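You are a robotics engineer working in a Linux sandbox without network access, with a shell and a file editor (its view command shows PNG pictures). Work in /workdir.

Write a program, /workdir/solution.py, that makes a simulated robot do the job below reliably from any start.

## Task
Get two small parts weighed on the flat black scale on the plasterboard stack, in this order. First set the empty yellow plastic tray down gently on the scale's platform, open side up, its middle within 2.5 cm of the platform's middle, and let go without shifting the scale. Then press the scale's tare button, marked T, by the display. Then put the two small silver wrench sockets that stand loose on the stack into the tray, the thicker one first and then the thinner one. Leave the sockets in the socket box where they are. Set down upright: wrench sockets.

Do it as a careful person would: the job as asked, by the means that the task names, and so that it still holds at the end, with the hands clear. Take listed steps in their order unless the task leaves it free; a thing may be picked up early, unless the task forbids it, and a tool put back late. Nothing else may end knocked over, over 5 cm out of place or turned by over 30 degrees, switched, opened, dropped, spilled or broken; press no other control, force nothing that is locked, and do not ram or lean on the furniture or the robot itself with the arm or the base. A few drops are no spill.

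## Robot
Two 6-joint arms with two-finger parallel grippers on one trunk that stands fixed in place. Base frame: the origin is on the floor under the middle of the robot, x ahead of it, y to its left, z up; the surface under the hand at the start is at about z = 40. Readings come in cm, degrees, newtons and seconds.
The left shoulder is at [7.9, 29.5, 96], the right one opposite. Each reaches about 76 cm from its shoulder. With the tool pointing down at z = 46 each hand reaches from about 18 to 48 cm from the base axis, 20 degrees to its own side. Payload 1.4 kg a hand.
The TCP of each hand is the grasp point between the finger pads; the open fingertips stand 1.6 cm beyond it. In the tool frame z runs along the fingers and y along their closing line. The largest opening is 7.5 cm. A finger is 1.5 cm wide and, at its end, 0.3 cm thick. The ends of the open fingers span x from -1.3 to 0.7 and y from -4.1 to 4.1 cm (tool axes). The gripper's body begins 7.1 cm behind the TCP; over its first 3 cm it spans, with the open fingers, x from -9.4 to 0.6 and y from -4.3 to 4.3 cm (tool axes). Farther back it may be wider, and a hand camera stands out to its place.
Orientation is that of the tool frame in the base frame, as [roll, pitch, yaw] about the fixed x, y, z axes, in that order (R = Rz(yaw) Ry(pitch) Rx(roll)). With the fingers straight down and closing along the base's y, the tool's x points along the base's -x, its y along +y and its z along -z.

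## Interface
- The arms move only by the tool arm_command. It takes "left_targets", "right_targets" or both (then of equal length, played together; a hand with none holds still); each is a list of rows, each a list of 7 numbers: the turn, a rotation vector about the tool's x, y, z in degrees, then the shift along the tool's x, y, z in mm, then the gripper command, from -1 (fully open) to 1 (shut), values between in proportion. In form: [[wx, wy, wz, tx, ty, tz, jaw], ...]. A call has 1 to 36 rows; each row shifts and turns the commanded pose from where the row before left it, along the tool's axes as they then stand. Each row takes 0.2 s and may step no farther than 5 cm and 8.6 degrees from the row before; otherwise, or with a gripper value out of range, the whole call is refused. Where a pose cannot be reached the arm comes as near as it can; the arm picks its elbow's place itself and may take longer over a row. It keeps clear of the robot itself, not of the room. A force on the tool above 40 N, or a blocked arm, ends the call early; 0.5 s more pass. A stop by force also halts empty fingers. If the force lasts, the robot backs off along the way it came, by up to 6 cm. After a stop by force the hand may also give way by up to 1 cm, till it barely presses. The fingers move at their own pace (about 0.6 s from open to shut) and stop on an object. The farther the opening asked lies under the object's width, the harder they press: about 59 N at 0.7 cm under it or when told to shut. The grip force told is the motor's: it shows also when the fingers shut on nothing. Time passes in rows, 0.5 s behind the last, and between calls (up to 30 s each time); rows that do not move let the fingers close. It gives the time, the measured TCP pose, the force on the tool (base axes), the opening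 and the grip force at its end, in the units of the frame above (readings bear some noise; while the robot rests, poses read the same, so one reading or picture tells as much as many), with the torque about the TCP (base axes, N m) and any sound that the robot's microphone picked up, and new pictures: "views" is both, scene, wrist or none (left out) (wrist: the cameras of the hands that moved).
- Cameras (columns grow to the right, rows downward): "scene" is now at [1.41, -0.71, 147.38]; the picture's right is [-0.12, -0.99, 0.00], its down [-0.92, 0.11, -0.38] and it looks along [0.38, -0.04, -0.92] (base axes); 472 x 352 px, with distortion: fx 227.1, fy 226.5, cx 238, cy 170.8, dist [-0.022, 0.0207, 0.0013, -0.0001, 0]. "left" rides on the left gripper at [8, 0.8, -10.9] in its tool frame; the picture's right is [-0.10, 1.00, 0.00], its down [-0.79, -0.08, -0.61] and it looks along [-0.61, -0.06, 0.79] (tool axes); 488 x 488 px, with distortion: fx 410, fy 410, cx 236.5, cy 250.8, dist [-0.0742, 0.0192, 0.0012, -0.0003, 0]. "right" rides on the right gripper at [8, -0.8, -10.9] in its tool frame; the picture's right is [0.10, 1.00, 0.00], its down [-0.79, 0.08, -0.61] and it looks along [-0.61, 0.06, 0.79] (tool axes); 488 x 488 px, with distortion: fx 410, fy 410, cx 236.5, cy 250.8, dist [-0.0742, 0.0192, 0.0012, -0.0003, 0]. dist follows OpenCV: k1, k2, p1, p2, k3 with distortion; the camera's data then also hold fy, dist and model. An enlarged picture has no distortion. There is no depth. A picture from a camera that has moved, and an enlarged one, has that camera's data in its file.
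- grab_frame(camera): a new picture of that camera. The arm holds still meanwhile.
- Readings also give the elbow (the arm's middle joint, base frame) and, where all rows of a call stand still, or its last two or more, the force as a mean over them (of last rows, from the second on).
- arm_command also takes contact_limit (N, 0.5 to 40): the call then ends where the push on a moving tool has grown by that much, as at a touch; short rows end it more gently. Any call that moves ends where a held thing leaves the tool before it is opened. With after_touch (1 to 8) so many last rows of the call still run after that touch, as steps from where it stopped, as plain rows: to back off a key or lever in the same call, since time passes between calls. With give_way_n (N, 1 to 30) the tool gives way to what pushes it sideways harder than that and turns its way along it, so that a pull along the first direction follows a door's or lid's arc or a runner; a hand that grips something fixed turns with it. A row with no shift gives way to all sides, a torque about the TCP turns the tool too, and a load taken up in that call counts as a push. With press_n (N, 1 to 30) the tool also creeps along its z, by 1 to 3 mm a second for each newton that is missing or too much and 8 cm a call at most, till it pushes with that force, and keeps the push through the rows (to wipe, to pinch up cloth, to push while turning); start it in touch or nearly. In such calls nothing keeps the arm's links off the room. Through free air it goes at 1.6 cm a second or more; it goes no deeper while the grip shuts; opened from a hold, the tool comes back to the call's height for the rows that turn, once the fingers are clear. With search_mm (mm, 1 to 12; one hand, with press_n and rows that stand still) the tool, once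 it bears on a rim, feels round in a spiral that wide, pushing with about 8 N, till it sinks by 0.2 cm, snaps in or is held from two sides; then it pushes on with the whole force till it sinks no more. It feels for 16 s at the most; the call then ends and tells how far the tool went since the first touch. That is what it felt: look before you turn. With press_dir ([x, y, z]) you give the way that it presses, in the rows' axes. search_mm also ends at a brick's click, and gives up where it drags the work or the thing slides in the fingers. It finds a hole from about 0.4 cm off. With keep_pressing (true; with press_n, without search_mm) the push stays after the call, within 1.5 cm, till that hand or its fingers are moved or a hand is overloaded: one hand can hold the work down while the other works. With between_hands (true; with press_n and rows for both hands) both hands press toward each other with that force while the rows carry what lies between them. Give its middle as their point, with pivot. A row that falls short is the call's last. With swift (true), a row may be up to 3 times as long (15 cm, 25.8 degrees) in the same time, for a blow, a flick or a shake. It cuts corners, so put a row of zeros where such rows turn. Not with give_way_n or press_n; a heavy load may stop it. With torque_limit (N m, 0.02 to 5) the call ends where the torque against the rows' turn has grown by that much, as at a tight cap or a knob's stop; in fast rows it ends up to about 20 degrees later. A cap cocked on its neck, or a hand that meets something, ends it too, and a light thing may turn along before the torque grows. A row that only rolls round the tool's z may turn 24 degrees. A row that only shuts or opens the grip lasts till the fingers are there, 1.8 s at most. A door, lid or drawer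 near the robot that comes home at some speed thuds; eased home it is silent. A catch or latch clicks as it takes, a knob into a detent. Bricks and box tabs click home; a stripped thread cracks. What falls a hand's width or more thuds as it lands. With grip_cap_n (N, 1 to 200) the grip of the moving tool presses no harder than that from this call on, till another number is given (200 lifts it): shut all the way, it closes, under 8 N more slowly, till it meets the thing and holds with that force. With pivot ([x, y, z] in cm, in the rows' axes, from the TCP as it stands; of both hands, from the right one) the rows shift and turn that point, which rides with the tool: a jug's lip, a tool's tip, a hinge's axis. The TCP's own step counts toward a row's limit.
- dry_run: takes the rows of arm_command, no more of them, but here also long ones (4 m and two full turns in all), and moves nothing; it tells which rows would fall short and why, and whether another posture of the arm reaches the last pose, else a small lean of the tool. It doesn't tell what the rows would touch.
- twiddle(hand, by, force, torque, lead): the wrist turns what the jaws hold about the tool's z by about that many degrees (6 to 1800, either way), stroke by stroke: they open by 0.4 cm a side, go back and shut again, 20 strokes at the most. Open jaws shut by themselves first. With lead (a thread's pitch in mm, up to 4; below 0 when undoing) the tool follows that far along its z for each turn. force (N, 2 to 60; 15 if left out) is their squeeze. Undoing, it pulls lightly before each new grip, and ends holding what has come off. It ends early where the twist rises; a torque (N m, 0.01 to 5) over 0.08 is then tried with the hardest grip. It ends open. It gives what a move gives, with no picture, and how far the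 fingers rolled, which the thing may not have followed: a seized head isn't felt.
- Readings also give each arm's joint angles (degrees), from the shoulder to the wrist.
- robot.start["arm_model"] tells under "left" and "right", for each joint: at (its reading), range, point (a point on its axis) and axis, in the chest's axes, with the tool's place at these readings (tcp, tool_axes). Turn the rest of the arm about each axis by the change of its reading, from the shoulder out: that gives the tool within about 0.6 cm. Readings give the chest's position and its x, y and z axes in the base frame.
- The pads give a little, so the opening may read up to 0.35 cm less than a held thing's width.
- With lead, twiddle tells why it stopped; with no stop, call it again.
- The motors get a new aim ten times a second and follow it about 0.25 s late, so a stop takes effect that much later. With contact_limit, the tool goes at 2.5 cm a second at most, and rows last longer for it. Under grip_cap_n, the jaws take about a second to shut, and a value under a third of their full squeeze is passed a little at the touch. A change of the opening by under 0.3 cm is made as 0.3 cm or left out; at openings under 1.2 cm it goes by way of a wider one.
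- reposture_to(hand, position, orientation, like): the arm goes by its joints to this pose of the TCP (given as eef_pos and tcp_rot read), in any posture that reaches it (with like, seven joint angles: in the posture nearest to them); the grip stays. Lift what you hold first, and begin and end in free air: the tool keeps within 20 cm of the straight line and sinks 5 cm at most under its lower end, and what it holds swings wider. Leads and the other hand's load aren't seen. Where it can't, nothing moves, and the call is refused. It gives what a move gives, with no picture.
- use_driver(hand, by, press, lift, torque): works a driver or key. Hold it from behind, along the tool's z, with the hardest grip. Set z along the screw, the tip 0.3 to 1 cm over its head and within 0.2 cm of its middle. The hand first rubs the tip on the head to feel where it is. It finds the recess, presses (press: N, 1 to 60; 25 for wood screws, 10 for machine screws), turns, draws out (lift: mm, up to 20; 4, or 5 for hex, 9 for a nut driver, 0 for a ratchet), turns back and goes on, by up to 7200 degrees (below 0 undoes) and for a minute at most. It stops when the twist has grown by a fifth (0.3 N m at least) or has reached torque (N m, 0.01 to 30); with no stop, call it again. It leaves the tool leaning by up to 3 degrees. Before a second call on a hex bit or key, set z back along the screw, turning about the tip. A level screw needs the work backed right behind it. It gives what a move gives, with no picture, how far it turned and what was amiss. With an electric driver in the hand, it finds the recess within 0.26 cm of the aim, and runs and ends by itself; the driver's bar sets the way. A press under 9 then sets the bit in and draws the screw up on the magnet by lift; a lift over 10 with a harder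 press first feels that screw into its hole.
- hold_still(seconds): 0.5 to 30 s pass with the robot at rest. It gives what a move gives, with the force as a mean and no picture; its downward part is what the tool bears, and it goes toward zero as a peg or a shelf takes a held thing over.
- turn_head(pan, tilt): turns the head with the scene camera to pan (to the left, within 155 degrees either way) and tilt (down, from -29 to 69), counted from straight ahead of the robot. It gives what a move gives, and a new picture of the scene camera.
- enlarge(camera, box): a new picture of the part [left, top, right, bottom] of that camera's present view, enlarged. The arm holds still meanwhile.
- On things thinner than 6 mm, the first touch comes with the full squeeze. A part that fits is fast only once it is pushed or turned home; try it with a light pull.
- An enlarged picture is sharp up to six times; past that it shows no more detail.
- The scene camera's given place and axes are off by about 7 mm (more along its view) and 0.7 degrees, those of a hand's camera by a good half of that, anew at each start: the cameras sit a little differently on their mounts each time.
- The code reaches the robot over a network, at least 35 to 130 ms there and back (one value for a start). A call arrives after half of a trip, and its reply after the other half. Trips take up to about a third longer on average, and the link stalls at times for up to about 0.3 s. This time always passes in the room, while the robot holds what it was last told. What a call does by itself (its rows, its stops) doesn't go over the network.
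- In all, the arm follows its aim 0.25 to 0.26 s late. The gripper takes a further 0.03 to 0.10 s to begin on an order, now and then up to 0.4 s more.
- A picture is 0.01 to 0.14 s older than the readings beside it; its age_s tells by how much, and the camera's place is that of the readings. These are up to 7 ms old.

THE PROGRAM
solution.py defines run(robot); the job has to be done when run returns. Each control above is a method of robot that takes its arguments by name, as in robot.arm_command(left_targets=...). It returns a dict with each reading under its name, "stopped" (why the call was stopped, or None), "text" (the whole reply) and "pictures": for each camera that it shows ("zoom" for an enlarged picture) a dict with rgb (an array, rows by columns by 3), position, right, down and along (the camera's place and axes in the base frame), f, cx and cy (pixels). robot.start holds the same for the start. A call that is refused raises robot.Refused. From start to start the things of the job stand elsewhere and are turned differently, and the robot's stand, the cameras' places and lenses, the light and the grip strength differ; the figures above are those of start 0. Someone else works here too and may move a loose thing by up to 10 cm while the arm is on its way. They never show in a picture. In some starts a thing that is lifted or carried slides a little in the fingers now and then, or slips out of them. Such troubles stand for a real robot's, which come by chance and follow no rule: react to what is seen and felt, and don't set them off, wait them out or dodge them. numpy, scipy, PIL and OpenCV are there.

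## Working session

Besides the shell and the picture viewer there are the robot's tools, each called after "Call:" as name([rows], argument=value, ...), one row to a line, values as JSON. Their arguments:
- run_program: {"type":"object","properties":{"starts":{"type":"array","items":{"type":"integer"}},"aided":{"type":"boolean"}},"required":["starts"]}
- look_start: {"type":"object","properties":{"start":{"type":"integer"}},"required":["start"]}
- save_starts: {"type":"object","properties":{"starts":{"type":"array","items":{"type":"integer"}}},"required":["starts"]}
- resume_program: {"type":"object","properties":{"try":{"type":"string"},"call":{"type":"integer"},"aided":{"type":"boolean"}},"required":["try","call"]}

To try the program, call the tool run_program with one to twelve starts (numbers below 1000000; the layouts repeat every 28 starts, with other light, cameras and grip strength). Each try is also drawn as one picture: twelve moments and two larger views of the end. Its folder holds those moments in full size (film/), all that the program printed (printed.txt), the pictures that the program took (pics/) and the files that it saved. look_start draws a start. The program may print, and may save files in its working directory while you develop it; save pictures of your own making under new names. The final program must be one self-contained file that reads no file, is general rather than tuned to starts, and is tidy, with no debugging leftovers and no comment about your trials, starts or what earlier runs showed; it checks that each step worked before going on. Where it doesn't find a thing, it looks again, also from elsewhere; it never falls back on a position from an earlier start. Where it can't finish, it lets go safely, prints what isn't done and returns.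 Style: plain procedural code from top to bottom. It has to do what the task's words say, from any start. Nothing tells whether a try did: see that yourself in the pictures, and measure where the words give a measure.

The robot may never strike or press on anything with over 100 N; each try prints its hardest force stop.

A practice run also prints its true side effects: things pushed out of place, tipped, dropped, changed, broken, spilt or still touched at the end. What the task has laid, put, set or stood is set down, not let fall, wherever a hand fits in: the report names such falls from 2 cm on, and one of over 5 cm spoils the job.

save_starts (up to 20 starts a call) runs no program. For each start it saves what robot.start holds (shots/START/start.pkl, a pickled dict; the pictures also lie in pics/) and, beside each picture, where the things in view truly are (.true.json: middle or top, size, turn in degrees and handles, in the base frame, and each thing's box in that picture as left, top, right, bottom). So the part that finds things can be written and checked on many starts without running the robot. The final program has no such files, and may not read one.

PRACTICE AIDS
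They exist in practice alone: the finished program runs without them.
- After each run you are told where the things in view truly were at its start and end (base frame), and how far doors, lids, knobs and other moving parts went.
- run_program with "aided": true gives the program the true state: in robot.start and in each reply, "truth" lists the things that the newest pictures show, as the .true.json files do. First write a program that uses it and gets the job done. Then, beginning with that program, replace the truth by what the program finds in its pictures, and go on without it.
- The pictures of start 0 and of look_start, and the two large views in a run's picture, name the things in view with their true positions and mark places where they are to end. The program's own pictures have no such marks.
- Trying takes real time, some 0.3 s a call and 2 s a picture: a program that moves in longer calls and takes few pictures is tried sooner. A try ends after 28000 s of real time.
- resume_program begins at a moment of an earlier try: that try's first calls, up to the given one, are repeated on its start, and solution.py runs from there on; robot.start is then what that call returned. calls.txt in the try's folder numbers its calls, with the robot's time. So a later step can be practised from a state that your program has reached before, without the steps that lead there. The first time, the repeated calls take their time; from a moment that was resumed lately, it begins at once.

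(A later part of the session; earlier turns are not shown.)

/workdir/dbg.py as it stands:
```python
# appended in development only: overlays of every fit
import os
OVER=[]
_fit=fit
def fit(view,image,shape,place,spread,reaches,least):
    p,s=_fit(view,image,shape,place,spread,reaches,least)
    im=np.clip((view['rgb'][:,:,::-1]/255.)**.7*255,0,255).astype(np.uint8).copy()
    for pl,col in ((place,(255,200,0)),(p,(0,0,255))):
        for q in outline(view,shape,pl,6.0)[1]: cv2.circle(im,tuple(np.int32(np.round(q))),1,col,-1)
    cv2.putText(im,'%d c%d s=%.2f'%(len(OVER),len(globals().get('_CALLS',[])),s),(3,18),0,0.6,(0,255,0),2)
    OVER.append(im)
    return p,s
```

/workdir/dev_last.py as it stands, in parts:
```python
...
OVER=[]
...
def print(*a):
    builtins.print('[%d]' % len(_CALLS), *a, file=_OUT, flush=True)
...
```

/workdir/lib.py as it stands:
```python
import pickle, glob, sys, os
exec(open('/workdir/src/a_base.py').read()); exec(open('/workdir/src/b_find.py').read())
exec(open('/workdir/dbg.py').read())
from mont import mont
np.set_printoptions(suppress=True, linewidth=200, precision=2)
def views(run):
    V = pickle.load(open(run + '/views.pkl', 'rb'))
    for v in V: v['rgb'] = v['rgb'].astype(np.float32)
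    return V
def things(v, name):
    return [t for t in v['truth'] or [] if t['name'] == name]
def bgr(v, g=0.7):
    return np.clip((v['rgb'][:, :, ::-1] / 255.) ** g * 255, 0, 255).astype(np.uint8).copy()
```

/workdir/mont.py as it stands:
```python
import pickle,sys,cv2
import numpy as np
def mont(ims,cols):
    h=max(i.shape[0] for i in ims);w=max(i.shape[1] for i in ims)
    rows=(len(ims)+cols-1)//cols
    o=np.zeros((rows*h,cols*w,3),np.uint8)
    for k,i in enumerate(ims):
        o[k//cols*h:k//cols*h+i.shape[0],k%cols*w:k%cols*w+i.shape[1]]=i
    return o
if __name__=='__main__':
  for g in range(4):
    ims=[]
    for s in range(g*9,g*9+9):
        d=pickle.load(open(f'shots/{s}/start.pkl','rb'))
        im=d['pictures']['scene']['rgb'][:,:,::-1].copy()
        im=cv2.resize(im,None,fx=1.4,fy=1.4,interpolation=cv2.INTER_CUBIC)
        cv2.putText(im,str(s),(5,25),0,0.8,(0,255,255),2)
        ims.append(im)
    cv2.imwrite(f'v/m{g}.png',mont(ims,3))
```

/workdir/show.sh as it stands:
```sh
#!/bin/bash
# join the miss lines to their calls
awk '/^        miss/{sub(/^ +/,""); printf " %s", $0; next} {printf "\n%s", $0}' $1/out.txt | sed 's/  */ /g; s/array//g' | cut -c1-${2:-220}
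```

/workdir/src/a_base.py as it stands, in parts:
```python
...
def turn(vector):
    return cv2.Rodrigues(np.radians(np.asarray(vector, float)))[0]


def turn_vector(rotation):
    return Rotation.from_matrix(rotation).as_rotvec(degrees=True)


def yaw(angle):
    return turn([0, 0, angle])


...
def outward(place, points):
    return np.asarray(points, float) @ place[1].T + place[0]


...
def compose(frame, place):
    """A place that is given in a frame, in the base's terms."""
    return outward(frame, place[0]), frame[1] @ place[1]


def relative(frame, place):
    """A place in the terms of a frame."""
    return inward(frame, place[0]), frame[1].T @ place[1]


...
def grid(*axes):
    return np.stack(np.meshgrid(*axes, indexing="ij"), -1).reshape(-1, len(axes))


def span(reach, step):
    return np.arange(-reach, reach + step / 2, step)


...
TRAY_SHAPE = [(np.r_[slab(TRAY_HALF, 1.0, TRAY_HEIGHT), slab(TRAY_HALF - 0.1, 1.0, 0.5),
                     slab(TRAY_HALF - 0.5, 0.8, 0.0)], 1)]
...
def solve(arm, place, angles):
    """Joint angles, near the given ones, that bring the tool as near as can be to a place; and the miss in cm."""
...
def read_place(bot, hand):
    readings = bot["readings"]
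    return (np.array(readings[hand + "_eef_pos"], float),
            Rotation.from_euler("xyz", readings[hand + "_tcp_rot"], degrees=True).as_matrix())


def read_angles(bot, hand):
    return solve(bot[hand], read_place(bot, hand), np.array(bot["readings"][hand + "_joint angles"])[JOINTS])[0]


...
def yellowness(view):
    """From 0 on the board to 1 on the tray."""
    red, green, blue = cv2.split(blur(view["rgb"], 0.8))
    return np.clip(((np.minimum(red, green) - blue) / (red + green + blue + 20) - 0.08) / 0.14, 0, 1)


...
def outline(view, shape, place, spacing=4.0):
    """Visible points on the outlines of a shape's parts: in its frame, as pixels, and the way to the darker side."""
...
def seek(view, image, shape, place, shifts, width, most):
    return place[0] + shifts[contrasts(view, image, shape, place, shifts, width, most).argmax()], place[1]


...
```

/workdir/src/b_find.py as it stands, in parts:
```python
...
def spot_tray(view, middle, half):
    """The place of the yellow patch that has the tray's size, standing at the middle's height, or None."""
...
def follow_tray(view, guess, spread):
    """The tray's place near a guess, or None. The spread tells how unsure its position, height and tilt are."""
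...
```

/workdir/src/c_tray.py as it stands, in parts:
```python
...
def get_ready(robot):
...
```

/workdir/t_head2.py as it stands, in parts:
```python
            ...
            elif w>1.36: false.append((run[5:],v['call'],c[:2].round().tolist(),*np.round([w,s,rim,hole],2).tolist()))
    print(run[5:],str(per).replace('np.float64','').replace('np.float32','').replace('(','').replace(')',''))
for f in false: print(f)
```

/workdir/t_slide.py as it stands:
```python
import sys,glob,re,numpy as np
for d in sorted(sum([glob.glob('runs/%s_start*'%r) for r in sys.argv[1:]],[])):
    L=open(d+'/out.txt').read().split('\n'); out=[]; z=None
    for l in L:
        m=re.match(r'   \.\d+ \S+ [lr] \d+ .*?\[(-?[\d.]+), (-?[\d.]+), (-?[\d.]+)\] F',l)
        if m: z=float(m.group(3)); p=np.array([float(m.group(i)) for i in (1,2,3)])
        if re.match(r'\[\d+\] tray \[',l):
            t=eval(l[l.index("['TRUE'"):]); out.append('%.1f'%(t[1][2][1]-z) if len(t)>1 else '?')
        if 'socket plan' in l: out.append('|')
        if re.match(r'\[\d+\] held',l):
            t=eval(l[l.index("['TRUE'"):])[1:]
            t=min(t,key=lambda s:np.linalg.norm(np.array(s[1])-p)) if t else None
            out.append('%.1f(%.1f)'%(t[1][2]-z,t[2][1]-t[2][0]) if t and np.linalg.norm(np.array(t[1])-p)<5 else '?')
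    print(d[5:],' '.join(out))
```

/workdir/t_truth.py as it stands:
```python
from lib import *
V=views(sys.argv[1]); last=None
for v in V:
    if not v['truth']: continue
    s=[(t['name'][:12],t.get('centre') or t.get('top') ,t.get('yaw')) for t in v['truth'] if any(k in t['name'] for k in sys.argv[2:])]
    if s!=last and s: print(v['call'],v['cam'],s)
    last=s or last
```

View /workdir/v/a.png

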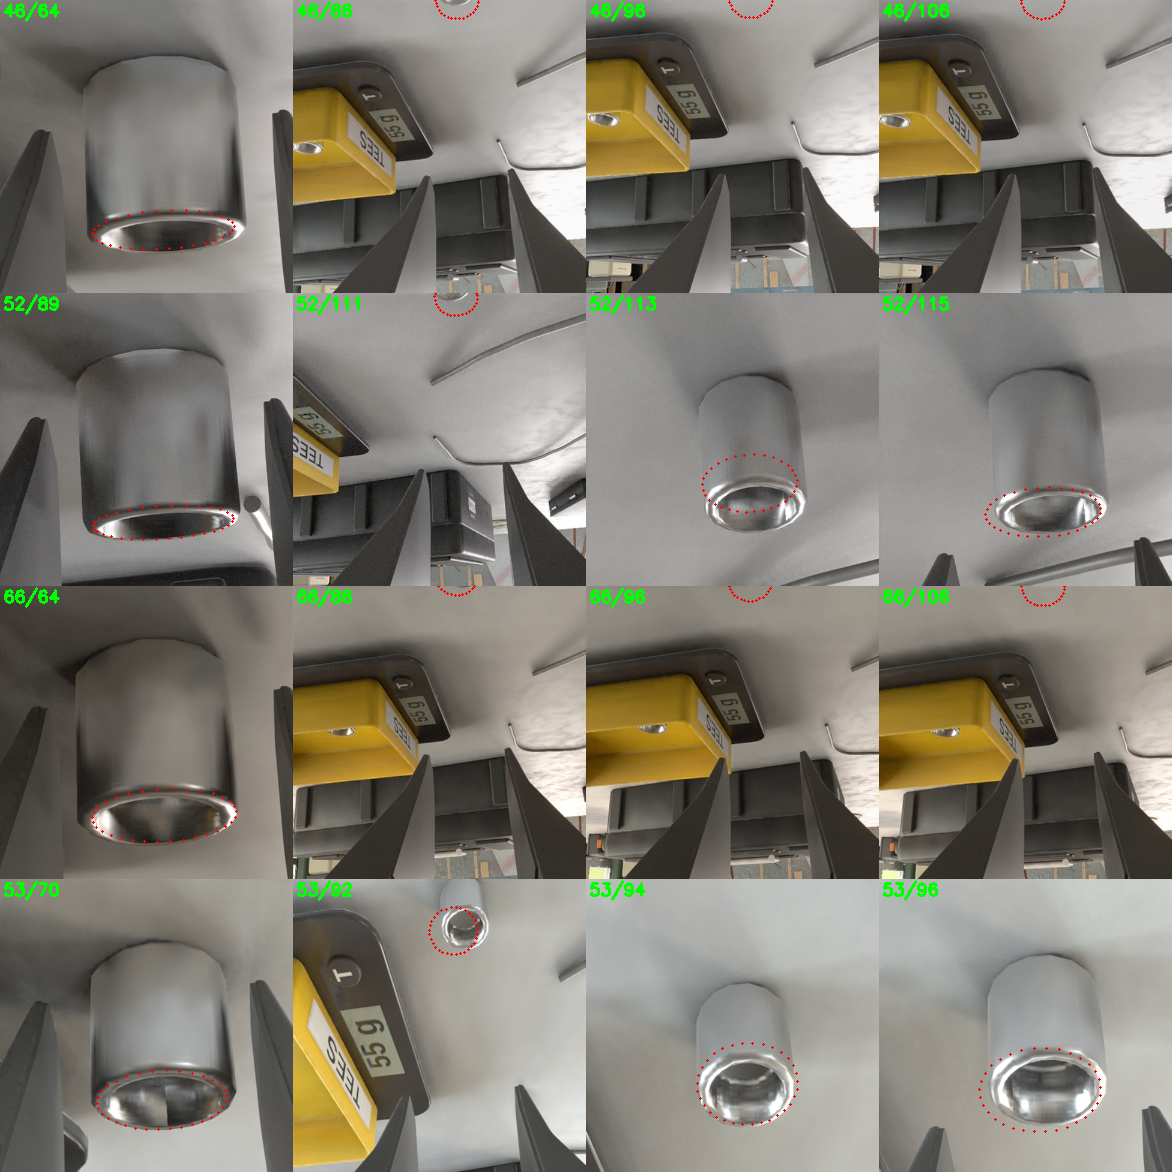

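```bash
cd /workdir && ./show.sh runs/019_start52 200 | grep -av "socket support" | awk '/^\[11[5-9]\]|^\[12[0-9]\]|^ \.11[6-9]|^ \.12[0-9]/' | cut -c1-165; echo; ./show.sh runs/019_start53 200 | grep -av "socket support" | awk '/^\[(9[6-9]|10[0-9]|11[0-2])\]|^ \.(9[7-9]|10[0-9]|11[0-2]) /' | cut -c1-165;
```

```text
[115] socket [0.06 0.16 0. ] ('err', [-0.71, 0.77, -0.77], [-0.7, -1.1, -1.8]) off [-0.27 -0.22 2.83]
 .116 130.2 l 2 [39.88, 28.81, 43.82] F [0.0, -0.6, 4.9] w 3.54 0.0 miss [ 0.14 0.03 -0.01] [-0. -0.2 -0.3]
[117] socket [-0.02 0.03 -0. ] ('err', [-0.73, 0.74, -0.76], [-0.7, -1.1, -1.8]) off [0.15 0. 2.6 ]
 .118 132.0 l 5 [39.86, 28.79, 41.21] F [-0.4, 0.1, 2.4] w 3.54 0.0 miss [ 0.13 -0.02 -0.01] [-0.1 -0.4 0.2]
[119] at socket None [ 0.13 -0.02 -0.01]
 .120 133.3 l 2 {'grip_cap_n': 200} [39.77, 28.81, 41.15] F [-0.1, -0.5, 3.4] w 2.16 53.3 
 .121 135.3 l 7 [39.42, 28.9, 49.08] F [-0.4, 0.2, -4.0] w 2.16 52.7 miss [-0.34 0.09 -0.17] [-0.1 0.8 -0.1]
[122] held [40.05 29.63 47.92] 2.16 ['TRUE', (2.6, [52.4, 7.5, 43.5], [42.2, 44.8]), (2.3, [39.8, 28.8, 49.2], [47.9, 50.5])]
 .123 140.8 l 24 [52.03, 3.51, 49.24] F [-3.9, 3.3, 4.3] w 2.16 53.6 miss [-0.05 0.19 -0.01] [-0.4 -0.2 0.1]
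[124] on tray ('err', [-0.29, 1.33, -0.8], [-0.4, -1.9, -2.1])
[125] held [52.68 4.71 47.89] 2.16 ['TRUE', (2.6, [52.4, 7.5, 43.5], [42.2, 44.8]), (2.3, [52.2, 3.6, 49.1], [47.8, 50.4])]
 .126 142.4 l 4 [52.39, 2.75, 44.61] F [1.1, 1.2, 1.2] w 2.16 52.9 miss [0.14 0.1 0.06] [-0.2 0. 0.1]
[127] on tray ('err', [-0.38, 4.63, -1.55], [-0.4, -2.4, -2.0])
 .128 144.3 l 6 [52.04, 3.41, 49.17] F [3.7, -2.6, -3.9] w 2.16 52.7 miss [ 0.01 -0.1 -0.07] [-0. -0. 0.1]
 .129 152.1 l 36 [39.11, 28.87, 49.04] F [1.9, -1.7, 0.0] w 2.16 53.2 miss [-0.31 -0.03 -0.04] [-0. 0.3 0.1]

[96] socket [ 0.03 0.14 -0.04] ('err', [-1.94, 0.71, 0.43], [-1.5, 2.0, -0.6]) off [ 0.01 -0.07 2.98]
 .97 110.3 l 5 [40.73, 20.09, 42.04] F [-0.9, 0.6, 4.1] w 3.57 0.0 miss [ 0.01 0.17 -0.13] [ 0. -0. -0.3]
[98] at socket [0.09 0.02 0.03] [ 0.01 0.17 -0.13]
 .99 111.8 l 2 {'grip_cap_n': 200} [40.83, 20.07, 42.07] F [-1.2, 0.3, 3.1] w 2.17 54.3 
 .100 113.8 l 7 [40.42, 20.23, 49.95] F [1.0, 0.2, -5.3] w 2.17 54.9 miss [-0.41 0.16 -0.24] [-0.2 0.7 0.1]
[101] held [42.65 20.78 47.85] 2.17 ['TRUE', (2.6, [45.2, 6.7, 43.5], [42.2, 44.8]), (2.3, [40.8, 20.4, 49.1], [47.8, 50.5])]
 .102 117.8 l 16 [46.64, 3.23, 50.14] F [-6.7, 4.2, 6.1] w 2.17 54.5 miss [ 0.04 0.21 -0.04] [-0.1 0.3 -0.2]
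[103] on tray ('err', [-1.27, 2.43, 0.23], [-1.7, 1.2, -0.8])
 .104 119.0 l 2 [46.4, 1.2, 50.25] F [0.7, -0.1, -1.2] w 2.17 53.6 miss [ 0.08 -0.01 -0.01] [-0. -0. 0.1]
[105] on tray ('err', [-1.18, 2.52, 0.26], [-1.3, 0.9, -0.4])
[106] held [48.9 2.46 48.03] 2.17 ['TRUE', (2.6, [45.2, 6.7, 43.5], [42.2, 44.8]), (2.3, [46.9, 1.7, 49.3], [48.0, 50.6])]
 .107 120.9 l 5 [48.01, -0.14, 47.29] F [-5.0, 3.2, 9.8] w 2.17 53.7 miss [ 1.66 -1.21 1.91] [ 0.2 -2.1 0.1]
[108] on tray ('err', [-0.17, 2.59, 0.26], [-1.8, 1.5, -0.5])
 .109 122.3 l 2 [45.92, 1.37, 44.86] F [4.3, -3.0, -4.9] w 2.17 53.8 miss [-1.22 0.84 -0.91] [-0. 1.2 0. ]
[110] on tray ('err', [-0.28, 2.58, 0.31], [-1.2, 1.3, -0.4])
 .111 123.5 l 2 [48.33, -0.33, 47.62] F [0.5, 0.8, 5.1] w 2.17 53.9 miss [ 1.29 -0.93 1.88] [ 0.1 -2.3 -0.2]
[112] on tray ('err', [-2.07, 2.46, 0.94], [-1.0, 1.0, -0.2])
```

```bash
cd /workdir && python - <<'E'
import cv2,glob,sys
sys.path.insert(0,'/workdir')
from lib import *
import re
ims=[]
for s,lo,hi in ((52,119,128),(53,100,112)):
    for f in sorted(glob.glob('runs/019_start%d/over_*.jpg'%s)): pass
    V=[v for v in views('runs/019_start%d'%s) if v['cam']=='left' and v['points'] is None and lo<=v['call']<=hi]
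    for v in V[:3]:
        im=bgr(v); im[v['hidden']>0]//=2
        cv2.putText(im,'%d/%d'%(s,v['call']),(3,16),0,.55,(0,255,0),2); ims.append(im)
cv2.imwrite('v/a.png',mont(ims,3))
E
```

```text
(no output)
```

View /workdir/v/a.png

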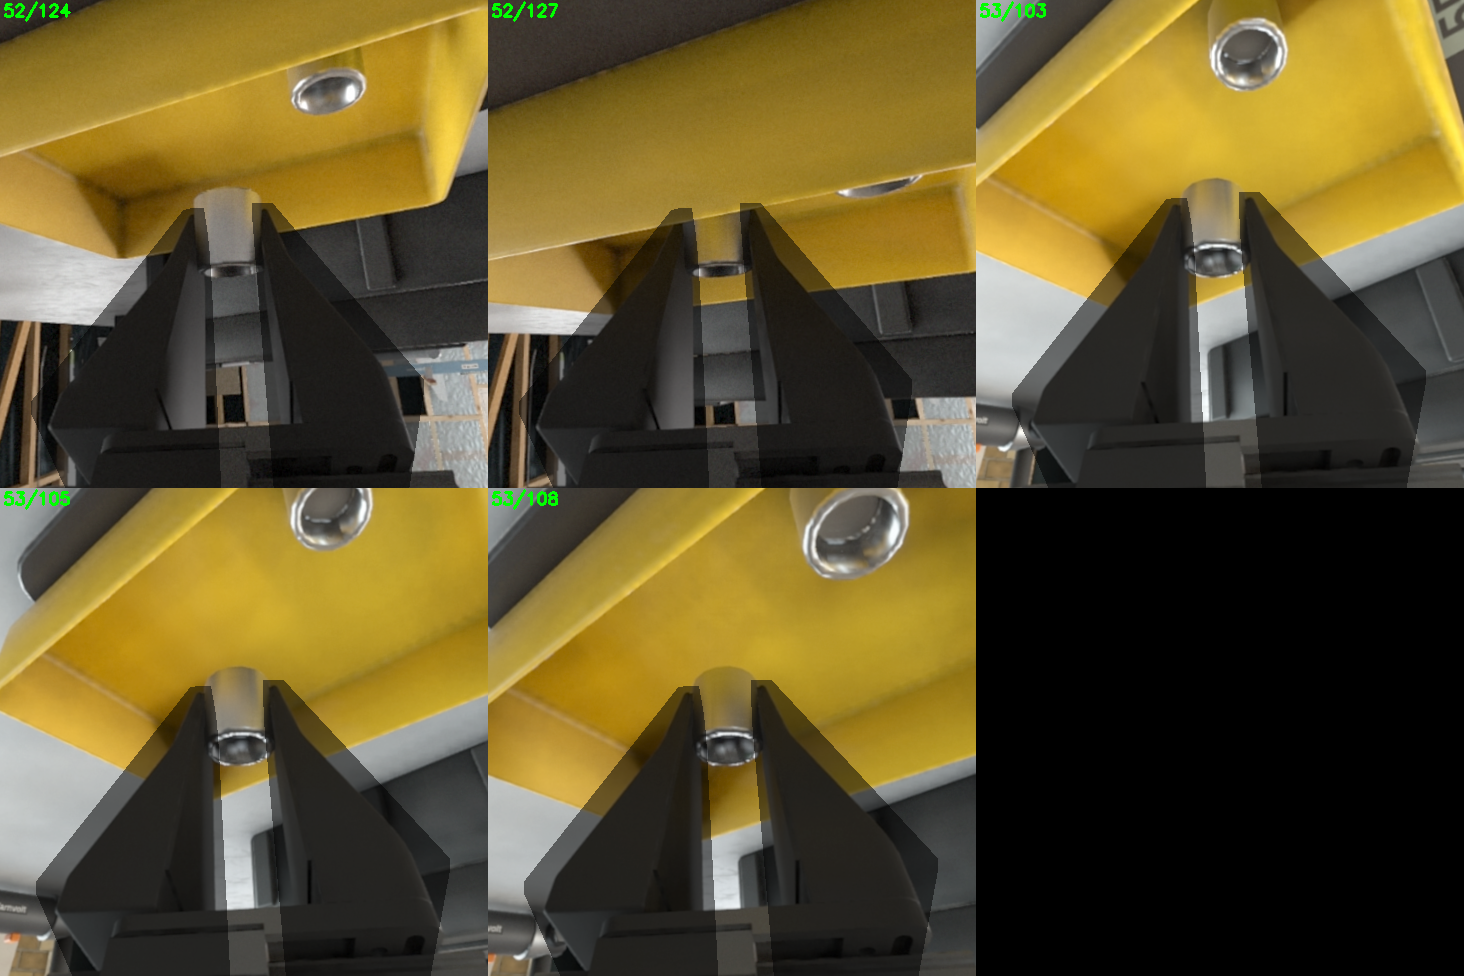

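```bash
cd /workdir && python - <<'E'
import pickle, numpy as np
np.set_printoptions(suppress=True,precision=1,linewidth=200)
M,st=pickle.load(open('runs/019_start53/moves.pkl','rb'))
print(np.array(st['arm_model']['left']['range']).tolist())
for m in M:
    if 100<=m['call']<=116:
        r=m['read']; print(m['call'],np.sum(m['rows'],0)[:6],r['left_eef_pos'],r['left_tcp_rot'],r['left_joint angles'],r['left_moment'],r['time'], [l[:150] for l in r['text'].split('\n') if not l.startswith(('left_','right_','time','chest','head','truth'))])
E
python t_truth.py runs/019_start53 "tees tray" | cut -c1-70 | tail -4
```

```text
[[-148.0, 173.0], [-88.0, 118.0], [0.0, 0.0], [2.0, 175.0], [-88.0, 88.0], [2.0, 178.0], [-118.0, 118.0]]
100 [  0.3  -0.4  -0.2 -36.5  -3.3 -79.8] [40.42, 20.23, 49.95] [-178.9, 19.0, 179.5] [15.9, 83.4, 0.0, 101.4, -23.4, 93.9, 14.6] [-0.01, -0.02, -0.02] 113.8 ["left joints allow a turn about the tool's z of: [140.0, -100.0]"]
102 [   9.9    1.1   28.8  -86.7 -146.3   39. ] [46.64, 3.23, 50.14] [-178.7, 19.4, 149.8] [33.0, 95.9, 0.0, 56.9, 7.8, 89.6, 2.6] [-0.04, -0.06, 0.03] 117.8 ["left joints allow a turn about the tool's z of: [120.0, -120.0]"]
104 [ -0.3   0.7   0.   -6.6 -17.8   1.7] [46.4, 1.2, 50.25] [-178.7, 19.0, 149.2] [35.2, 98.1, 0.0, 50.7, 12.1, 90.1, 4.1] [-0.06, -0.03, -0.05] 119.0 ["left joints allow a turn about the tool's z of: [120.0, -110.0]"]
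107 [-0.3  0.3 -0.6 14.9 -0.5 45.9] [48.01, -0.14, 47.29] [-178.7, 20.8, 149.7] [35.4, 115.7, 0.0, 19.7, 23.7, 90.5, 4.8] [-0.03, -0.02, -0.03] 120.9 ["left joints allow a turn about the tool's z of: [120.0, -110.0]"]
109 [ 0.7  0.9  0.1 10.6  3.4  5.1] [45.92, 1.37, 44.86] [-178.4, 18.1, 149.6] [35.2, 116.5, 0.0, 24.2, 21.1, 89.9, 4.5] [0.03, 0.1, -0.02] 122.3 ["left joints allow a turn about the tool's z of: [120.0, -110.0]"]
111 [ -0.8  -1.5  -0.2 -16.3  -3.7  -7.1] [48.33, -0.33, 47.62] [-178.8, 21.3, 150.0] [35.5, 115.6, 0.0, 19.1, 24.0, 90.8, 5.1] [-0.04, -0.03, -0.09] 123.5 ["left joints allow a turn about the tool's z of: [120.0, -110.0]"]
113 [  0.7   0.9   0.6  -1.6   3.8 -40.7] [45.05, 2.17, 48.61] [-178.9, 16.9, 149.5] [35.1, 100.1, 0.0, 50.8, 12.2, 90.2, 4.4] [0.03, -0.02, 0.0] 125.3 ["left joints allow a turn about the tool's z of: [120.0, -110.0]"]
114 [-10.   -2.6 -28.8  84.7 161.  -44.4] [40.21, 20.37, 49.97] [-179.3, 18.7, 179.1] [15.9, 83.3, 0.0, 101.7, -23.3, 94.1, 14.2] [-0.02, -0.03, -0.06] 130.8 ["left joints allow a turn about the tool's z of: [140.0, -100.0]"]
115 [ 0.4  0.7 -0.  33.4 -1.  80. ] [40.88, 19.91, 42.18] [-178.6, 19.4, 179.4] [16.1, 100.6, 0.0, 82.9, -22.6, 93.8, 14.7] [-0.02, -0.04, -0.02] 133.4 ["left joints allow a turn about the tool's z of: [140.0, -100.0]"]
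116 [0. 0. 0. 0. 0. 0.] [40.89, 19.9, 42.18] [-178.6, 19.4, 179.4] [16.1, 100.6, 0.0, 82.9, -22.6, 93.8, 14.7] [0.02, -0.06, 0.01] 134.5 ["left joints allow a turn about the tool's z of: [140.0, -100.0]"]
44 scene [('tees tray', [49.0, 1.8, 44.0], -178.0), ('tees tray', [49.
87 scene [('tees tray', [49.1, 1.8, 44.0], -178.0), ('tees tray', [49.
140 left [('tees tray', [49.1, 1.8, 44.0], -178.0)]
149 scene [('tees tray', [49.1, 1.8, 44.0], -178.0), ('tees tray', [49
```

```bash
cd /workdir && cat > t_sing.py <<'E'
from lib import *
for f in ('c_tray','d_sockets'): exec(open('/workdir/src/%s.py'%f).read())
M,st=pickle.load(open(sys.argv[1]+'/moves.pkl','rb')); hand=sys.argv[2]; lo,hi=int(sys.argv[3]),int(sys.argv[4])
st['pictures']=pickle.load(open('/workdir/shots/0/start.pkl','rb'))['pictures']
class R: start=st
bot=get_ready(R); arm=bot[hand]
cmd=read_place(bot,hand); ang=arm['at']
for m in M:
    if m['hand']!=hand: continue
    path=[]
    for r in m['rows']:
        cmd=compose(cmd,(np.array(r[3:6])/10,turn(r[:3]))); a2=dict(arm,high=arm['high']+[0,9,0,0,0,0]); ang,miss=solve(a2,cmd,ang); path.append((ang[1:3].round(1).tolist(),round(miss,2)))
    bot['readings']=m['read']
    if lo<=m['call']<=hi:
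        print(m['call'],'cmd',cmd[0],'read',m['read'][hand+'_eef_pos'],'model',read_angles(bot,hand)[1:4],'true',np.array(m['read'][hand+'_joint angles'])[[1,3,4]],path[-5:])
E
python t_sing.py runs/019_start53 left 95 116 | sed 's/np.float64//g' | cut -c1-250
```

```text
95 cmd [40.36 20.25 46.06] read [40.73, 19.86, 45.15] model [ 93.94  91.17 -24.68] true [ 93.9  91.2 -24.7] [([86.8, 98.7], (0.0)), ([90.1, 95.4], (0.0)), ([91.8, 93.7], (0.0))]
97 cmd [40.33 20.39 43.03] read [40.73, 20.09, 42.04] model [100.87  83.54 -24.08] true [100.9  83.5 -24. ] [([92.5, 92.9], (0.0)), ([94.2, 91.2], (0.0)), ([96.2, 89.0], (0.0)), ([97.8, 87.2], (0.0)), ([98.5, 86.5], (0.0))]
99 cmd [40.33 20.39 43.03] read [40.83, 20.07, 42.07] model [100.84  83.03 -23.24] true [100.9  83.  -23.3] [([98.5, 86.5], (0.0)), ([98.5, 86.5], (0.0))]
100 cmd [41.04 20.21 51.76] read [40.42, 20.23, 49.95] model [ 83.41 101.46 -23.5 ] true [ 83.4 101.4 -23.4] [([90.4, 93.9], (0.0)), ([86.5, 97.7], (0.0)), ([83.0, 100.9], (0.0)), ([80.6, 103.0], (0.0)), ([79.7, 103.7], (0.0))]
102 cmd [46.41  3.22 51.07] read [46.64, 3.23, 50.14] model [95.89 56.86  7.81] true [95.9 56.9  7.8] [([90.1, 69.0], (0.0)), ([91.5, 65.2], (0.0)), ([92.6, 62.1], (0.0)), ([93.4, 60.0], (0.0)), ([93.6, 59.4], (0.0))]
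104 cmd [46.08  1.35 51.15] read [46.4, 1.2, 50.25] model [98.1  50.82 12.04] true [98.1 50.7 12.1] [([94.7, 56.5], (0.0)), ([95.7, 53.7], (0.0))]
107 cmd [46.04  1.24 46.33] read [48.01, -0.14, 47.29] model [115.67  19.81  23.7 ] true [115.7  19.7  23.7] [([97.0, 52.1], (0.01)), ([100.2, 48.0], (0.0)), ([104.5, 42.2], (0.0)), ([108.6, 36.2], (0.0)), ([110.5, 33.3], (0.0))]
109 cmd [45.48  1.95 45.49] read [45.92, 1.37, 44.86] model [116.62  23.96  21.25] true [116.5  24.2  21.1] [([110.4, 32.1], (0.0)), ([111.3, 33.9], (0.0))]
111 cmd [46.47  0.97 46.65] read [48.33, -0.33, 47.62] model [115.5   19.38  23.81] true [115.6  19.1  24. ] [([110.6, 31.3], (0.0)), ([110.7, 32.1], (0.0))]
113 cmd [45.69  1.94 50.55] read [45.05, 2.17, 48.61] model [100.12  50.77  12.18] true [100.1  50.8  12.2] [([107.6, 35.0], (0.0)), ([103.7, 42.0], (0.0)), ([99.9, 48.4], (0.0)), ([97.1, 52.9], (0.0)), ([96.1, 54.5], (0.0))]
114 cmd [41.15 20.27 51.84] read [40.21, 20.37, 49.97] model [ 83.29 101.75 -23.31] true [ 83.3 101.7 -23.3] [([80.0, 101.9], (0.01)), ([79.8, 102.7], (0.01)), ([79.7, 103.4], (0.0)), ([79.6, 103.7], (0.0)), ([79.6, 103.8], (0.0))]
115 cmd [40.62 20.   43.18] read [40.88, 19.91, 42.18] model [100.63  82.82 -22.55] true [100.6  82.9 -22.6] [([92.2, 92.8], (0.0)), ([94.6, 90.2], (0.0)), ([96.6, 88.0], (0.0)), ([97.8, 86.6], (0.01)), ([98.3, 86.0], (0.0))]
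116 cmd [40.62 20.   43.18] read [40.89, 19.9, 42.18] model [100.64  82.78 -22.52] true [100.6  82.9 -22.6] [([98.3, 86.0], (0.0)), ([98.3, 86.0], (0.0))]
```

```bash
cd /workdir && cat >> t_sing.py <<'E'
print('---')
a=np.array([35.4,115.7,19.7,23.7,90.5,4.8])
for e in (2,8,14,20,26,32,40):
    b=a.copy(); b[2]=e
    arm2=dict(arm); 
    # wrist centre distance
    frame=(arm['chest'],np.eye(3)); P=[]
    for axis,point,change in zip(arm['axis'],arm['point'],b-arm['at']):
        P.append(outward(frame,point)); t=frame[1]@turn(axis*change); frame=P[-1]-t@point,t
    print(e,np.linalg.norm(P[3]-P[1]).round(2),P[2].round(1),P[3].round(1))
R0=Rotation.from_euler('xyz',[-178.7,19.0,149.2],degrees=True).as_matrix()
for p in ([46.35,1.07,45.4],[45.8,1.8,44.55],[46.7,0.8,45.7],[47.04,0.6,45.74]):
    print(p,solve(dict(arm,high=arm['high']+[0,9,0,0,0,0]),(np.array(p),R0),a))
E
python t_sing.py runs/019_start53 left 0 0 | cut -c1-200
python - <<'E'
import glob,pickle,numpy as np,re
rows=[]
for d in glob.glob('/workdir/runs/01[5689]_start*'):
    L=open(d+'/out.txt').read().split('\n'); miss={}
    for i,l in enumerate(L):
        m=re.match(r'   \.(\d+) ',l)
        if m and 'miss' in L[i+1]: miss[int(m.group(1))]=np.array([float(x) for x in L[i+1].split('[')[1].strip('] ').split()])
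    M,_=pickle.load(open(d+'/moves.pkl','rb'))
    for m in M:
        if m['call'] in miss:
            j=m['read'][m['hand']+'_joint angles']; rows.append((j[3],j[1],np.linalg.norm(miss[m['call']]),d[14:],m['call']))
rows.sort()
for r in rows[:26]: print(r[0],r[1],round(r[2],2),r[3:],end=' | ')
E
```

```text
---
2 51.36 [27.  15.1 84.6] [47.   0.9 78.5]
8 51.57 [27.  15.1 84.6] [46.4  1.3 76. ]
14 51.63 [27.  15.1 84.6] [45.5  1.9 73.5]
20 51.55 [27.  15.1 84.6] [44.5  2.7 71.2]
26 51.34 [27.  15.1 84.6] [43.2  3.5 69.1]
32 50.98 [27.  15.1 84.6] [41.8  4.5 67.1]
40 50.28 [27.  15.1 84.6] [39.7  6.  64.7]
[46.35, 1.07, 45.4] (array([ 35.32, 114.7 ,  26.75,  19.5 ,  90.17,   4.27]), np.float64(0.0062450707831901734))
[45.8, 1.8, 44.55] (array([ 34.98, 113.68,  31.55,  15.73,  90.06,   3.96]), np.float64(0.0034722523070313373))
[46.7, 0.8, 45.7] (array([ 35.34, 116.97,  21.  ,  22.98,  90.18,   4.29]), np.float64(0.004463810621153668))
[47.04, 0.6, 45.74] (array([ 35.3 , 121.65,  11.1 ,  27.87,  90.17,   4.26]), np.float64(0.15362153014285948))
19.1 115.6 2.46 ('019_start53', 111) | 19.7 115.7 2.8 ('019_start53', 107) | 23.4 116.2 0.31 ('018_start42', 101) | 24.2 116.5 1.74 ('019_start53', 109) | 26.5 116.5 0.2 ('015_start8', 30) | 27.4 115.8 0.1 ('018_start42', 104) | 27.6 117.6 0.37 ('016_start24', 98) | 27.7 117.6 0.18 ('019_start52', 126) | 30.7 115.4 0.23 ('015_start8', 32) | 30.9 117.1 0.88 ('016_start24', 101) | 31.3 116.7 0.23 ('015_start5', 96) | 34.2 111.5 0.22 ('018_start15', 103) | 34.3 113.3 0.17 ('018_start15', 106) | 34.6 113.9 0.16 ('015_start5', 93) | 34.6 116.4 0.15 ('015_start8', 21) | 35.5 110.7 0.14 ('018_start41', 110) | 35.6 111.1 0.25 ('015_start8', 28) | 35.8 115.9 0.77 ('015_start14', 25) | 36.8 111.5 0.25 ('018_start41', 113) | 38.0 109.4 0.11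 ('018_start25', 114) | 38.1 111.4 0.05 ('015_start14', 100) | 38.6 110.3 0.27 ('018_start25', 117) | 39.0 117.0 0.14 ('019_start48', 25) | 39.6 110.2 0.22 ('019_start50', 104) | 39.8 109.9 0.8 ('016_start21', 31) | 40.3 109.5 0.14 ('015_start10', 69) | 
```

```bash
cd /workdir && python t_slide.py 019 2>&1 | cut -c1-50; for s in 48 51 52; do ./show.sh runs/019_start$s 175 | grep -a -m16 -E "on tray|\] tray \[|spare|\] down|^ \.(19|21|31|33|30|32|42|44) " | sed "s/'TRUE', //" | cut -c1-150 | head -13; echo; done
```

```text
019_start46 1.3 1.3 1.5 1.5 1.4 | 0.2(2.6) 0.0(2.6
019_start48 2.0 1.7 2.1 2.0 1.8 | -0.9(2.6) -0.9(2
019_start49 1.4 1.3 1.1 1.2 1.5 | -1.0(2.6) -1.1(2
019_start50 0.9 1.0 0.5 0.6 0.8 | -0.3(2.7) -0.2(2
019_start51 1.5 1.0 1.2 1.2 1.3 | -0.4(2.6) -0.5(2
019_start52 2.0 2.1 1.8 1.8 1.9 | -0.0(2.7) -0.1(2
019_start53 2.7 2.8 2.8 2.5 2.3 | -0.9(2.7) -0.8(2
019_start66 2.0 1.8 2.0 2.0 1.9 | -0.5(2.7) -0.6(2
[19] spare 2.0 right 0 2.0 36
 .21 21.7 r 7 [47.8, -28.38, 50.97] F [-0.5, 0.2, 2.9] w 7.49 0.1 miss [ 0.12 0.09 -0.03] [-0.1 -0.1 -0.2]
[22] on tray ('err', [-0.35, 1.2, -1.63], [1.3, 0.1, -2.0])
[24] on tray ('err', [0.35, 1.12, -1.9], [0.8, 0.3, -2.8])
[26] on tray ('err', [0.23, 0.75, -1.5], [0.4, 0.8, -2.2])
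[30] tray [ 8.33 -26.3 1.94] [-0.2 1.2 -1. ] 0.24 [([57.3, -19.6, 45.3], -179.0, [42.7, 47.9])]
 .31 32.6 r 12 [53.14, -16.18, 46.71] F [-0.9, -0.9, -2.2] w 0.24 54.9 miss [-0.22 -0.28 0.07] [ 1. 0.5 -0.8]
[32] tray [ 4.7 -13.33 2.42] [-2. 0.4 0.3] 0.24 [([53.6, -6.6, 46.0], -178.0, [43.6, 48.4])]
 .33 35.7 r 12 [49.12, -3.15, 46.76] F [-4.2, -2.7, 3.1] w 0.24 54.8 miss [ 0.73 -0.21 0.42] [ 0.4 -0.4 -0.3]
[34] tray [ 0.64 -0.31 2.93] [ 0.6 -0.4 0.2] 0.24 [([49.7, 6.5, 46.3], -178.0, [43.7, 48.9])]
[36] tray [0.64 0.44 1.84] [0.4 0. 0.2] 0.24 [([49.7, 7.2, 45.1], -178.0, [42.6, 47.7])]
[38] tray [0.97 0.69 0.86] [-0.1 -0.7 -0.2] 0.24 [([50.0, 7.5, 44.2], -178.0, [41.8, 46.6])]
[40] down [([50.1, 7.6, 44.3], -178.0, [41.8, 46.9])]

[13] spare 2.0 right 0 0.0 20
[16] on tray ('err', [-1.55, 1.4, 0.19], [0.8, 0.8, -5.9])
[18] on tray ('err', [-1.33, 1.66, 0.23], [1.0, 1.0, -5.9])
 .19 18.8 r 5 [47.65, -40.99, 43.05] F [-3.7, 0.8, 5.5] w 7.5 0.0 miss [-0.19 0.14 -0.11] [-0. 0.3 0.1]
[20] on tray ('err', [-1.73, 1.55, 0.6], [0.5, 1.1, -5.6])
 .21 20.2 r 2 [47.6, -40.99, 43.02] F [-2.9, -0.6, 3.1] w 2.04 0.1 
[24] tray [ 4.27 -32.37 2.37] [-0.1 0.5 -0.2] 0.25 [([47.6, -30.9, 46.4], -179.0, [44.1, 48.7])]
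[26] tray [ 1.7 -17.29 2.04] [-2.9 0.6 -0.7] 0.25 [([45.3, -15.6, 45.8], -178.0, [43.2, 48.4])]
[28] tray [-0.12 -0.84 2.3 ] [-0.4 0.3 0.2] 0.25 [([43.7, 0.9, 45.8], -178.0, [43.3, 48.4])]
[30] tray [0.41 0.15 1.37] [-0.5 0.3 0.2] 0.25 [([44.3, 1.9, 44.9], -178.0, [42.4, 47.5])]
 .31 31.9 r 2 [43.95, -7.29, 45.72] F [-2.5, -2.5, 3.9] w 0.25 57.3 miss [ 0.06 -0.01 0.18] [0.4 0.2 0.3]
[32] tray [0.72 0.37 0.9 ] [ 0.1 0.2 -0.3] 0.25 [([44.6, 2.1, 44.4], -179.0, [41.8, 47.0])]
 .33 33.7 r 6 [43.95, -7.28, 45.64] F [1.1, -1.5, 7.3] w 0.25 57.1 miss [0.69 0.37 0.81] [-0.1 0. 0.3]

[13] spare 2.0 right 0 2.0 36
[16] on tray ('err', [-2.98, 0.69, 2.08], [-0.8, 0.1, 0.1])
[18] on tray ('err', [-6.78, 0.85, 3.97], [-1.1, -0.1, -1.0])
 .19 19.6 r 7 [42.46, -33.42, 52.9] F [0.3, -0.3, -3.3] w 7.5 0.1 miss [ 0.02 -0.01 -0.04] [-0.1 0.2 -0. ]
 .21 23.1 r 9 [27.08, -45.64, 74.1] F [-0.3, 0.9, -2.2] w 7.5 0.0 miss [0.08 0.03 0.04] [ 0. -0.4 -0. ]
[24] spare 2.0 right 0 2.0 36
[27] on tray ('err', [-2.94, 0.78, 2.08], [-0.4, 0.1, -0.1])
[29] on tray ('err', [-6.74, 0.87, 4.04], [-1.1, -0.2, -1.2])
 .30 32.3 r 7 [42.53, -33.39, 53.09] F [-0.2, 0.4, -4.4] w 7.5 0.1 miss [-0.02 0.12 0.05] [-0.2 -0.2 -0. ]
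 .31 33.5 r 3 [39.24, -33.34, 56.88] F [-0.6, 1.2, -5.0] w 7.5 0.0 miss [-0.3 0.17 -0.06] [0.1 0.6 0.1]
 .32 35.9 r 9 [27.18, -45.8, 74.12] F [-0.7, 1.4, -2.3] w 7.5 0.0 miss [ 0.13 -0.02 0.06] [-0.5 -0.2 -0. ]
[35] spare 2.0 right 0 2.0 36
[38] on tray ('err', [-2.97, 0.74, 1.7], [-0.4, 0.2, -0.1])
```

```bash
cd /workdir && cat > t_tray.py <<'E'
from lib import *
run=sys.argv[1]; calls=[int(c) for c in sys.argv[2:]]
V=views(run); ims=[]
for v in V:
    if v['call'] in calls:
        t=[t for t in things(v,'tees tray') if 'centre' in t][0]
        guess=np.r_[t['centre'][:2],t['foot_top_z'][0]],yaw(t['yaw']+180)
        OVER.clear(); p=follow_tray(v,guess,(3,1.5,4)); im=OVER[-1]
        for q in outline(v,TRAY_SHAPE,guess,6.0)[1]: cv2.circle(im,tuple(np.int32(q)),1,(0,255,0),-1)
        print(v['call'],v['error'][0],p and ((p[0]-guess[0]),turn_vector(p[1]@guess[1].T)))
        ims+=[im,cv2.cvtColor((yellowness(v)*255).astype(np.uint8),cv2.COLOR_GRAY2BGR)]
cv2.imwrite('v/a.png',cv2.resize(mont(ims,4),None,fx=.75,fy=.75))
E
python t_tray.py runs/019_start52 16 18 38 40;  ./show.sh runs/019_start52 175 | grep -a -E "on tray" | sed -n 5,9p
```

```text
16 [0. 0. 0.] (array([-3.12, -0.07, -0.22]), array([-0.54, -0.12, -0.67]))
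18 [-2.98  0.69  2.08] (array([ 1.45,  0.77, -0.27]), array([ 0.83, -0.26, -0.62]))
38 [0. 0. 0.] (array([-2.87, -0.06, -0.44]), array([-0.28, -0.22, -0.71]))
40 [-2.97  0.74  1.7 ] None
[38] on tray ('err', [-2.97, 0.74, 1.7], [-0.4, 0.2, -0.1])
[40] on tray ('err', [-2.41, 0.99, 1.08], [-0.4, 0.3, -0.8])
[42] on tray ('err', [-1.99, 0.98, 0.5], [0.1, 0.3, -0.5])
[66] on tray ('err', [-1.16, 1.05, -0.49], [1.9, -1.0, -0.6])
[68] on tray ('err', [-0.87, 0.77, -0.57], [1.2, -0.9, -0.7])
```

View /workdir/v/a.png

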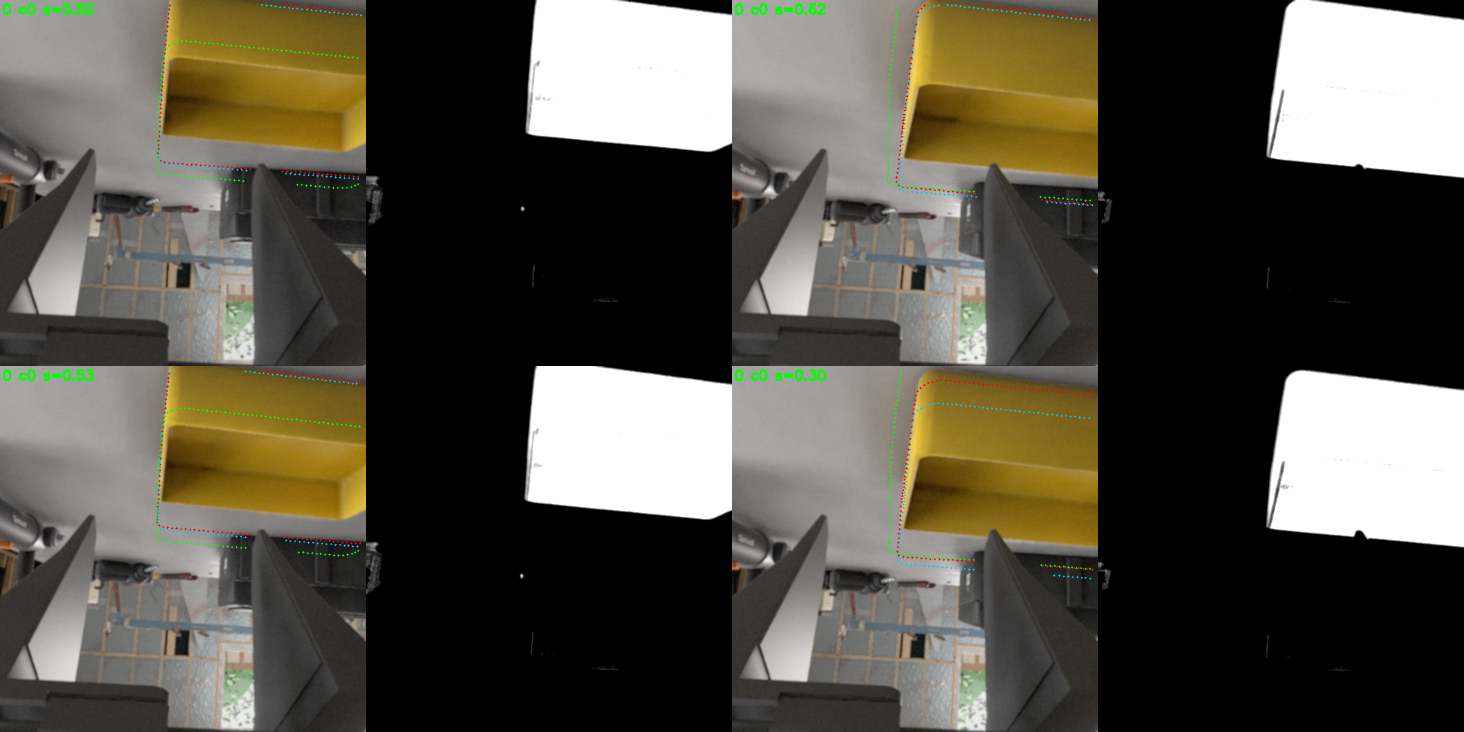

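```bash
cd /workdir && cat > t_rough.py <<'E'
from lib import *
import lib
F=lib._fit
def variant(view,guess,spread,reaches,doseek):
    yellow=yellowness(view); sideways,height,tilt=spread
    place=seek(view,yellow,TRAY_SHAPE,guess,grid(span(4,0.4),span(4,0.4),[0]),6,0.7) if doseek else guess
    return F(view,yellow,TRAY_SHAPE,place,[sideways,sideways,height,tilt,tilt,5],reaches,0.08)
rows=[]
for d in sorted(glob.glob('runs/01[89]_start*')):
    V=views(d); head=None; prev=None
    for v in V:
        if v['cam']=='scene':
            if np.ndim(v['half'])==0 and v['half'] in (15,17):
                t=[t for t in things(v,'tees tray') if 'centre' in t]
                if t and t[0]['foot_top_z'][0] in (40.0,41.8) and np.linalg.norm(np.array(t[0]['centre'][:2])-v['middle'][:2])<6:
                    head=spot_tray(v,np.r_[v['middle'][:2],t[0]['foot_top_z'][0]],(18,22)) or head
            prev=None
        elif v['points'] is None and head is not None and v['tool'][0][2]<54 and v['call']>12:
            first=prev is None and (v['opening']<0.1 or v['opening']>7); prev=1
            if not first: continue
            R=[variant(v,head,(3,1.5,4),r,s) for r,s in (((20,12,6,4,3),1),((50,35,20,12,6,4,3),1),((60,50,35,20,12,6,4,3),0))]
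            tip=lambda p: compose(head,relative(p,v['tool']))[0]-v['tool'][0]
            rows.append((d[5:],v['call'],[round(s,2) for p,s in R],[tip(p).round(1).tolist() for p,s in R]))
for r in rows:
    if min(r[2])<0.8 or np.ptp(r[3],axis=0).max()>0.35: print(r)
print(len(rows),np.sort([r[2] for r in rows],axis=0)[:8].T)
E
python t_rough.py
```

```text
('018_start15', 43, [1.0, 0.83, 0.84], [[1.1, 1.8, -0.4], [1.1, 3.3, -0.3], [1.1, 3.3, -0.3]])
('018_start21', 43, [0.99, 0.84, 0.83], [[-0.9, 1.1, -0.3], [-1.0, 2.3, -0.2], [-1.0, 2.2, -0.4]])
('018_start26', 43, [1.0, 0.83, 0.83], [[-0.7, -0.9, -0.4], [-0.7, 0.2, -0.3], [-0.7, 0.1, -0.4]])
('018_start27', 47, [1.0, 0.83, 0.83], [[0.1, 2.1, 0.5], [0.0, 3.7, 0.7], [0.0, 3.8, 0.7]])
('018_start40', 45, [1.0, 0.84, 0.83], [[1.1, 2.1, -0.3], [1.0, 3.4, -0.2], [1.0, 3.4, -0.2]])
('018_start41', 54, [1.0, 0.85, 0.86], [[1.7, -0.1, 0.1], [1.7, 1.0, 0.3], [1.7, 1.0, 0.4]])
('018_start42', 43, [0.99, 0.86, 0.85], [[0.4, 1.7, 0.3], [0.3, 3.0, 0.5], [0.3, 3.1, 0.5]])
('018_start45', 54, [1.0, 0.83, 0.83], [[-0.8, 1.5, -0.1], [-0.8, 3.0, -0.2], [-0.8, 2.9, -0.3]])
('018_start46', 43, [1.0, 0.76, 0.61], [[3.2, -0.3, -0.1], [3.5, 0.8, -0.2], [-5.9, 1.0, 2.2]])
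('018_start46', 52, [1.0, 0.79, 0.64], [[3.6, -0.3, -0.3], [3.5, 0.7, -0.2], [-6.0, 0.9, 2.1]])
('018_start46', 61, [1.0, 0.78, 0.66], [[3.1, -0.2, -0.1], [3.5, 0.8, -0.3], [-6.1, 1.1, 2.2]])
('018_start46', 70, [1.0, 0.77, 0.65], [[3.3, -0.3, -0.1], [3.6, 0.7, -0.3], [-6.1, 0.9, 2.2]])
('018_start46', 79, [1.0, 0.79, 0.62], [[3.4, -0.2, -0.2], [3.4, 0.8, -0.3], [-6.0, 1.1, 2.4]])
('019_start48', 49, [0.87, 1.0, 1.0], [[0.4, 1.8, -0.3], [0.3, 0.8, -0.2], [0.4, 0.9, -0.3]])
('019_start49', 16, [0.86, 0.86, 0.83], [[0.1, 0.4, 0.7], [0.2, 0.4, 0.6], [-0.1, 0.4, 1.2]])
('019_start52', 16, [0.5, 1.0, 1.0], [[3.6, 0.8, 0.1], [0.1, 0.9, 2.2], [0.1, 0.9, 2.3]])
('019_start52', 27, [0.47, 1.0, 1.0], [[3.6, 0.9, 0.1], [0.1, 0.9, 2.2], [0.0, 0.9, 2.3]])
('019_start52', 38, [0.53, 1.0, 1.0], [[3.4, 0.8, 0.4], [0.1, 0.9, 2.2], [0.0, 0.9, 2.3]])
('019_start53', 47, [1.0, 0.79, 0.78], [[2.3, 1.0, 0.3], [2.3, 1.5, 0.2], [2.3, 1.5, 0.3]])
('019_start66', 43, [0.99, 0.86, 0.86], [[1.1, -1.3, 0.4], [0.8, 0.4, 1.3], [0.7, 0.4, 1.4]])
49 [[0.47 0.5  0.53 0.85 0.86 0.86 0.87 0.87]
 [0.76 0.77 0.78 0.79 0.79 0.79 0.83 0.83]
 [0.61 0.62 0.64 0.65 0.66 0.78 0.83 0.83]]
```

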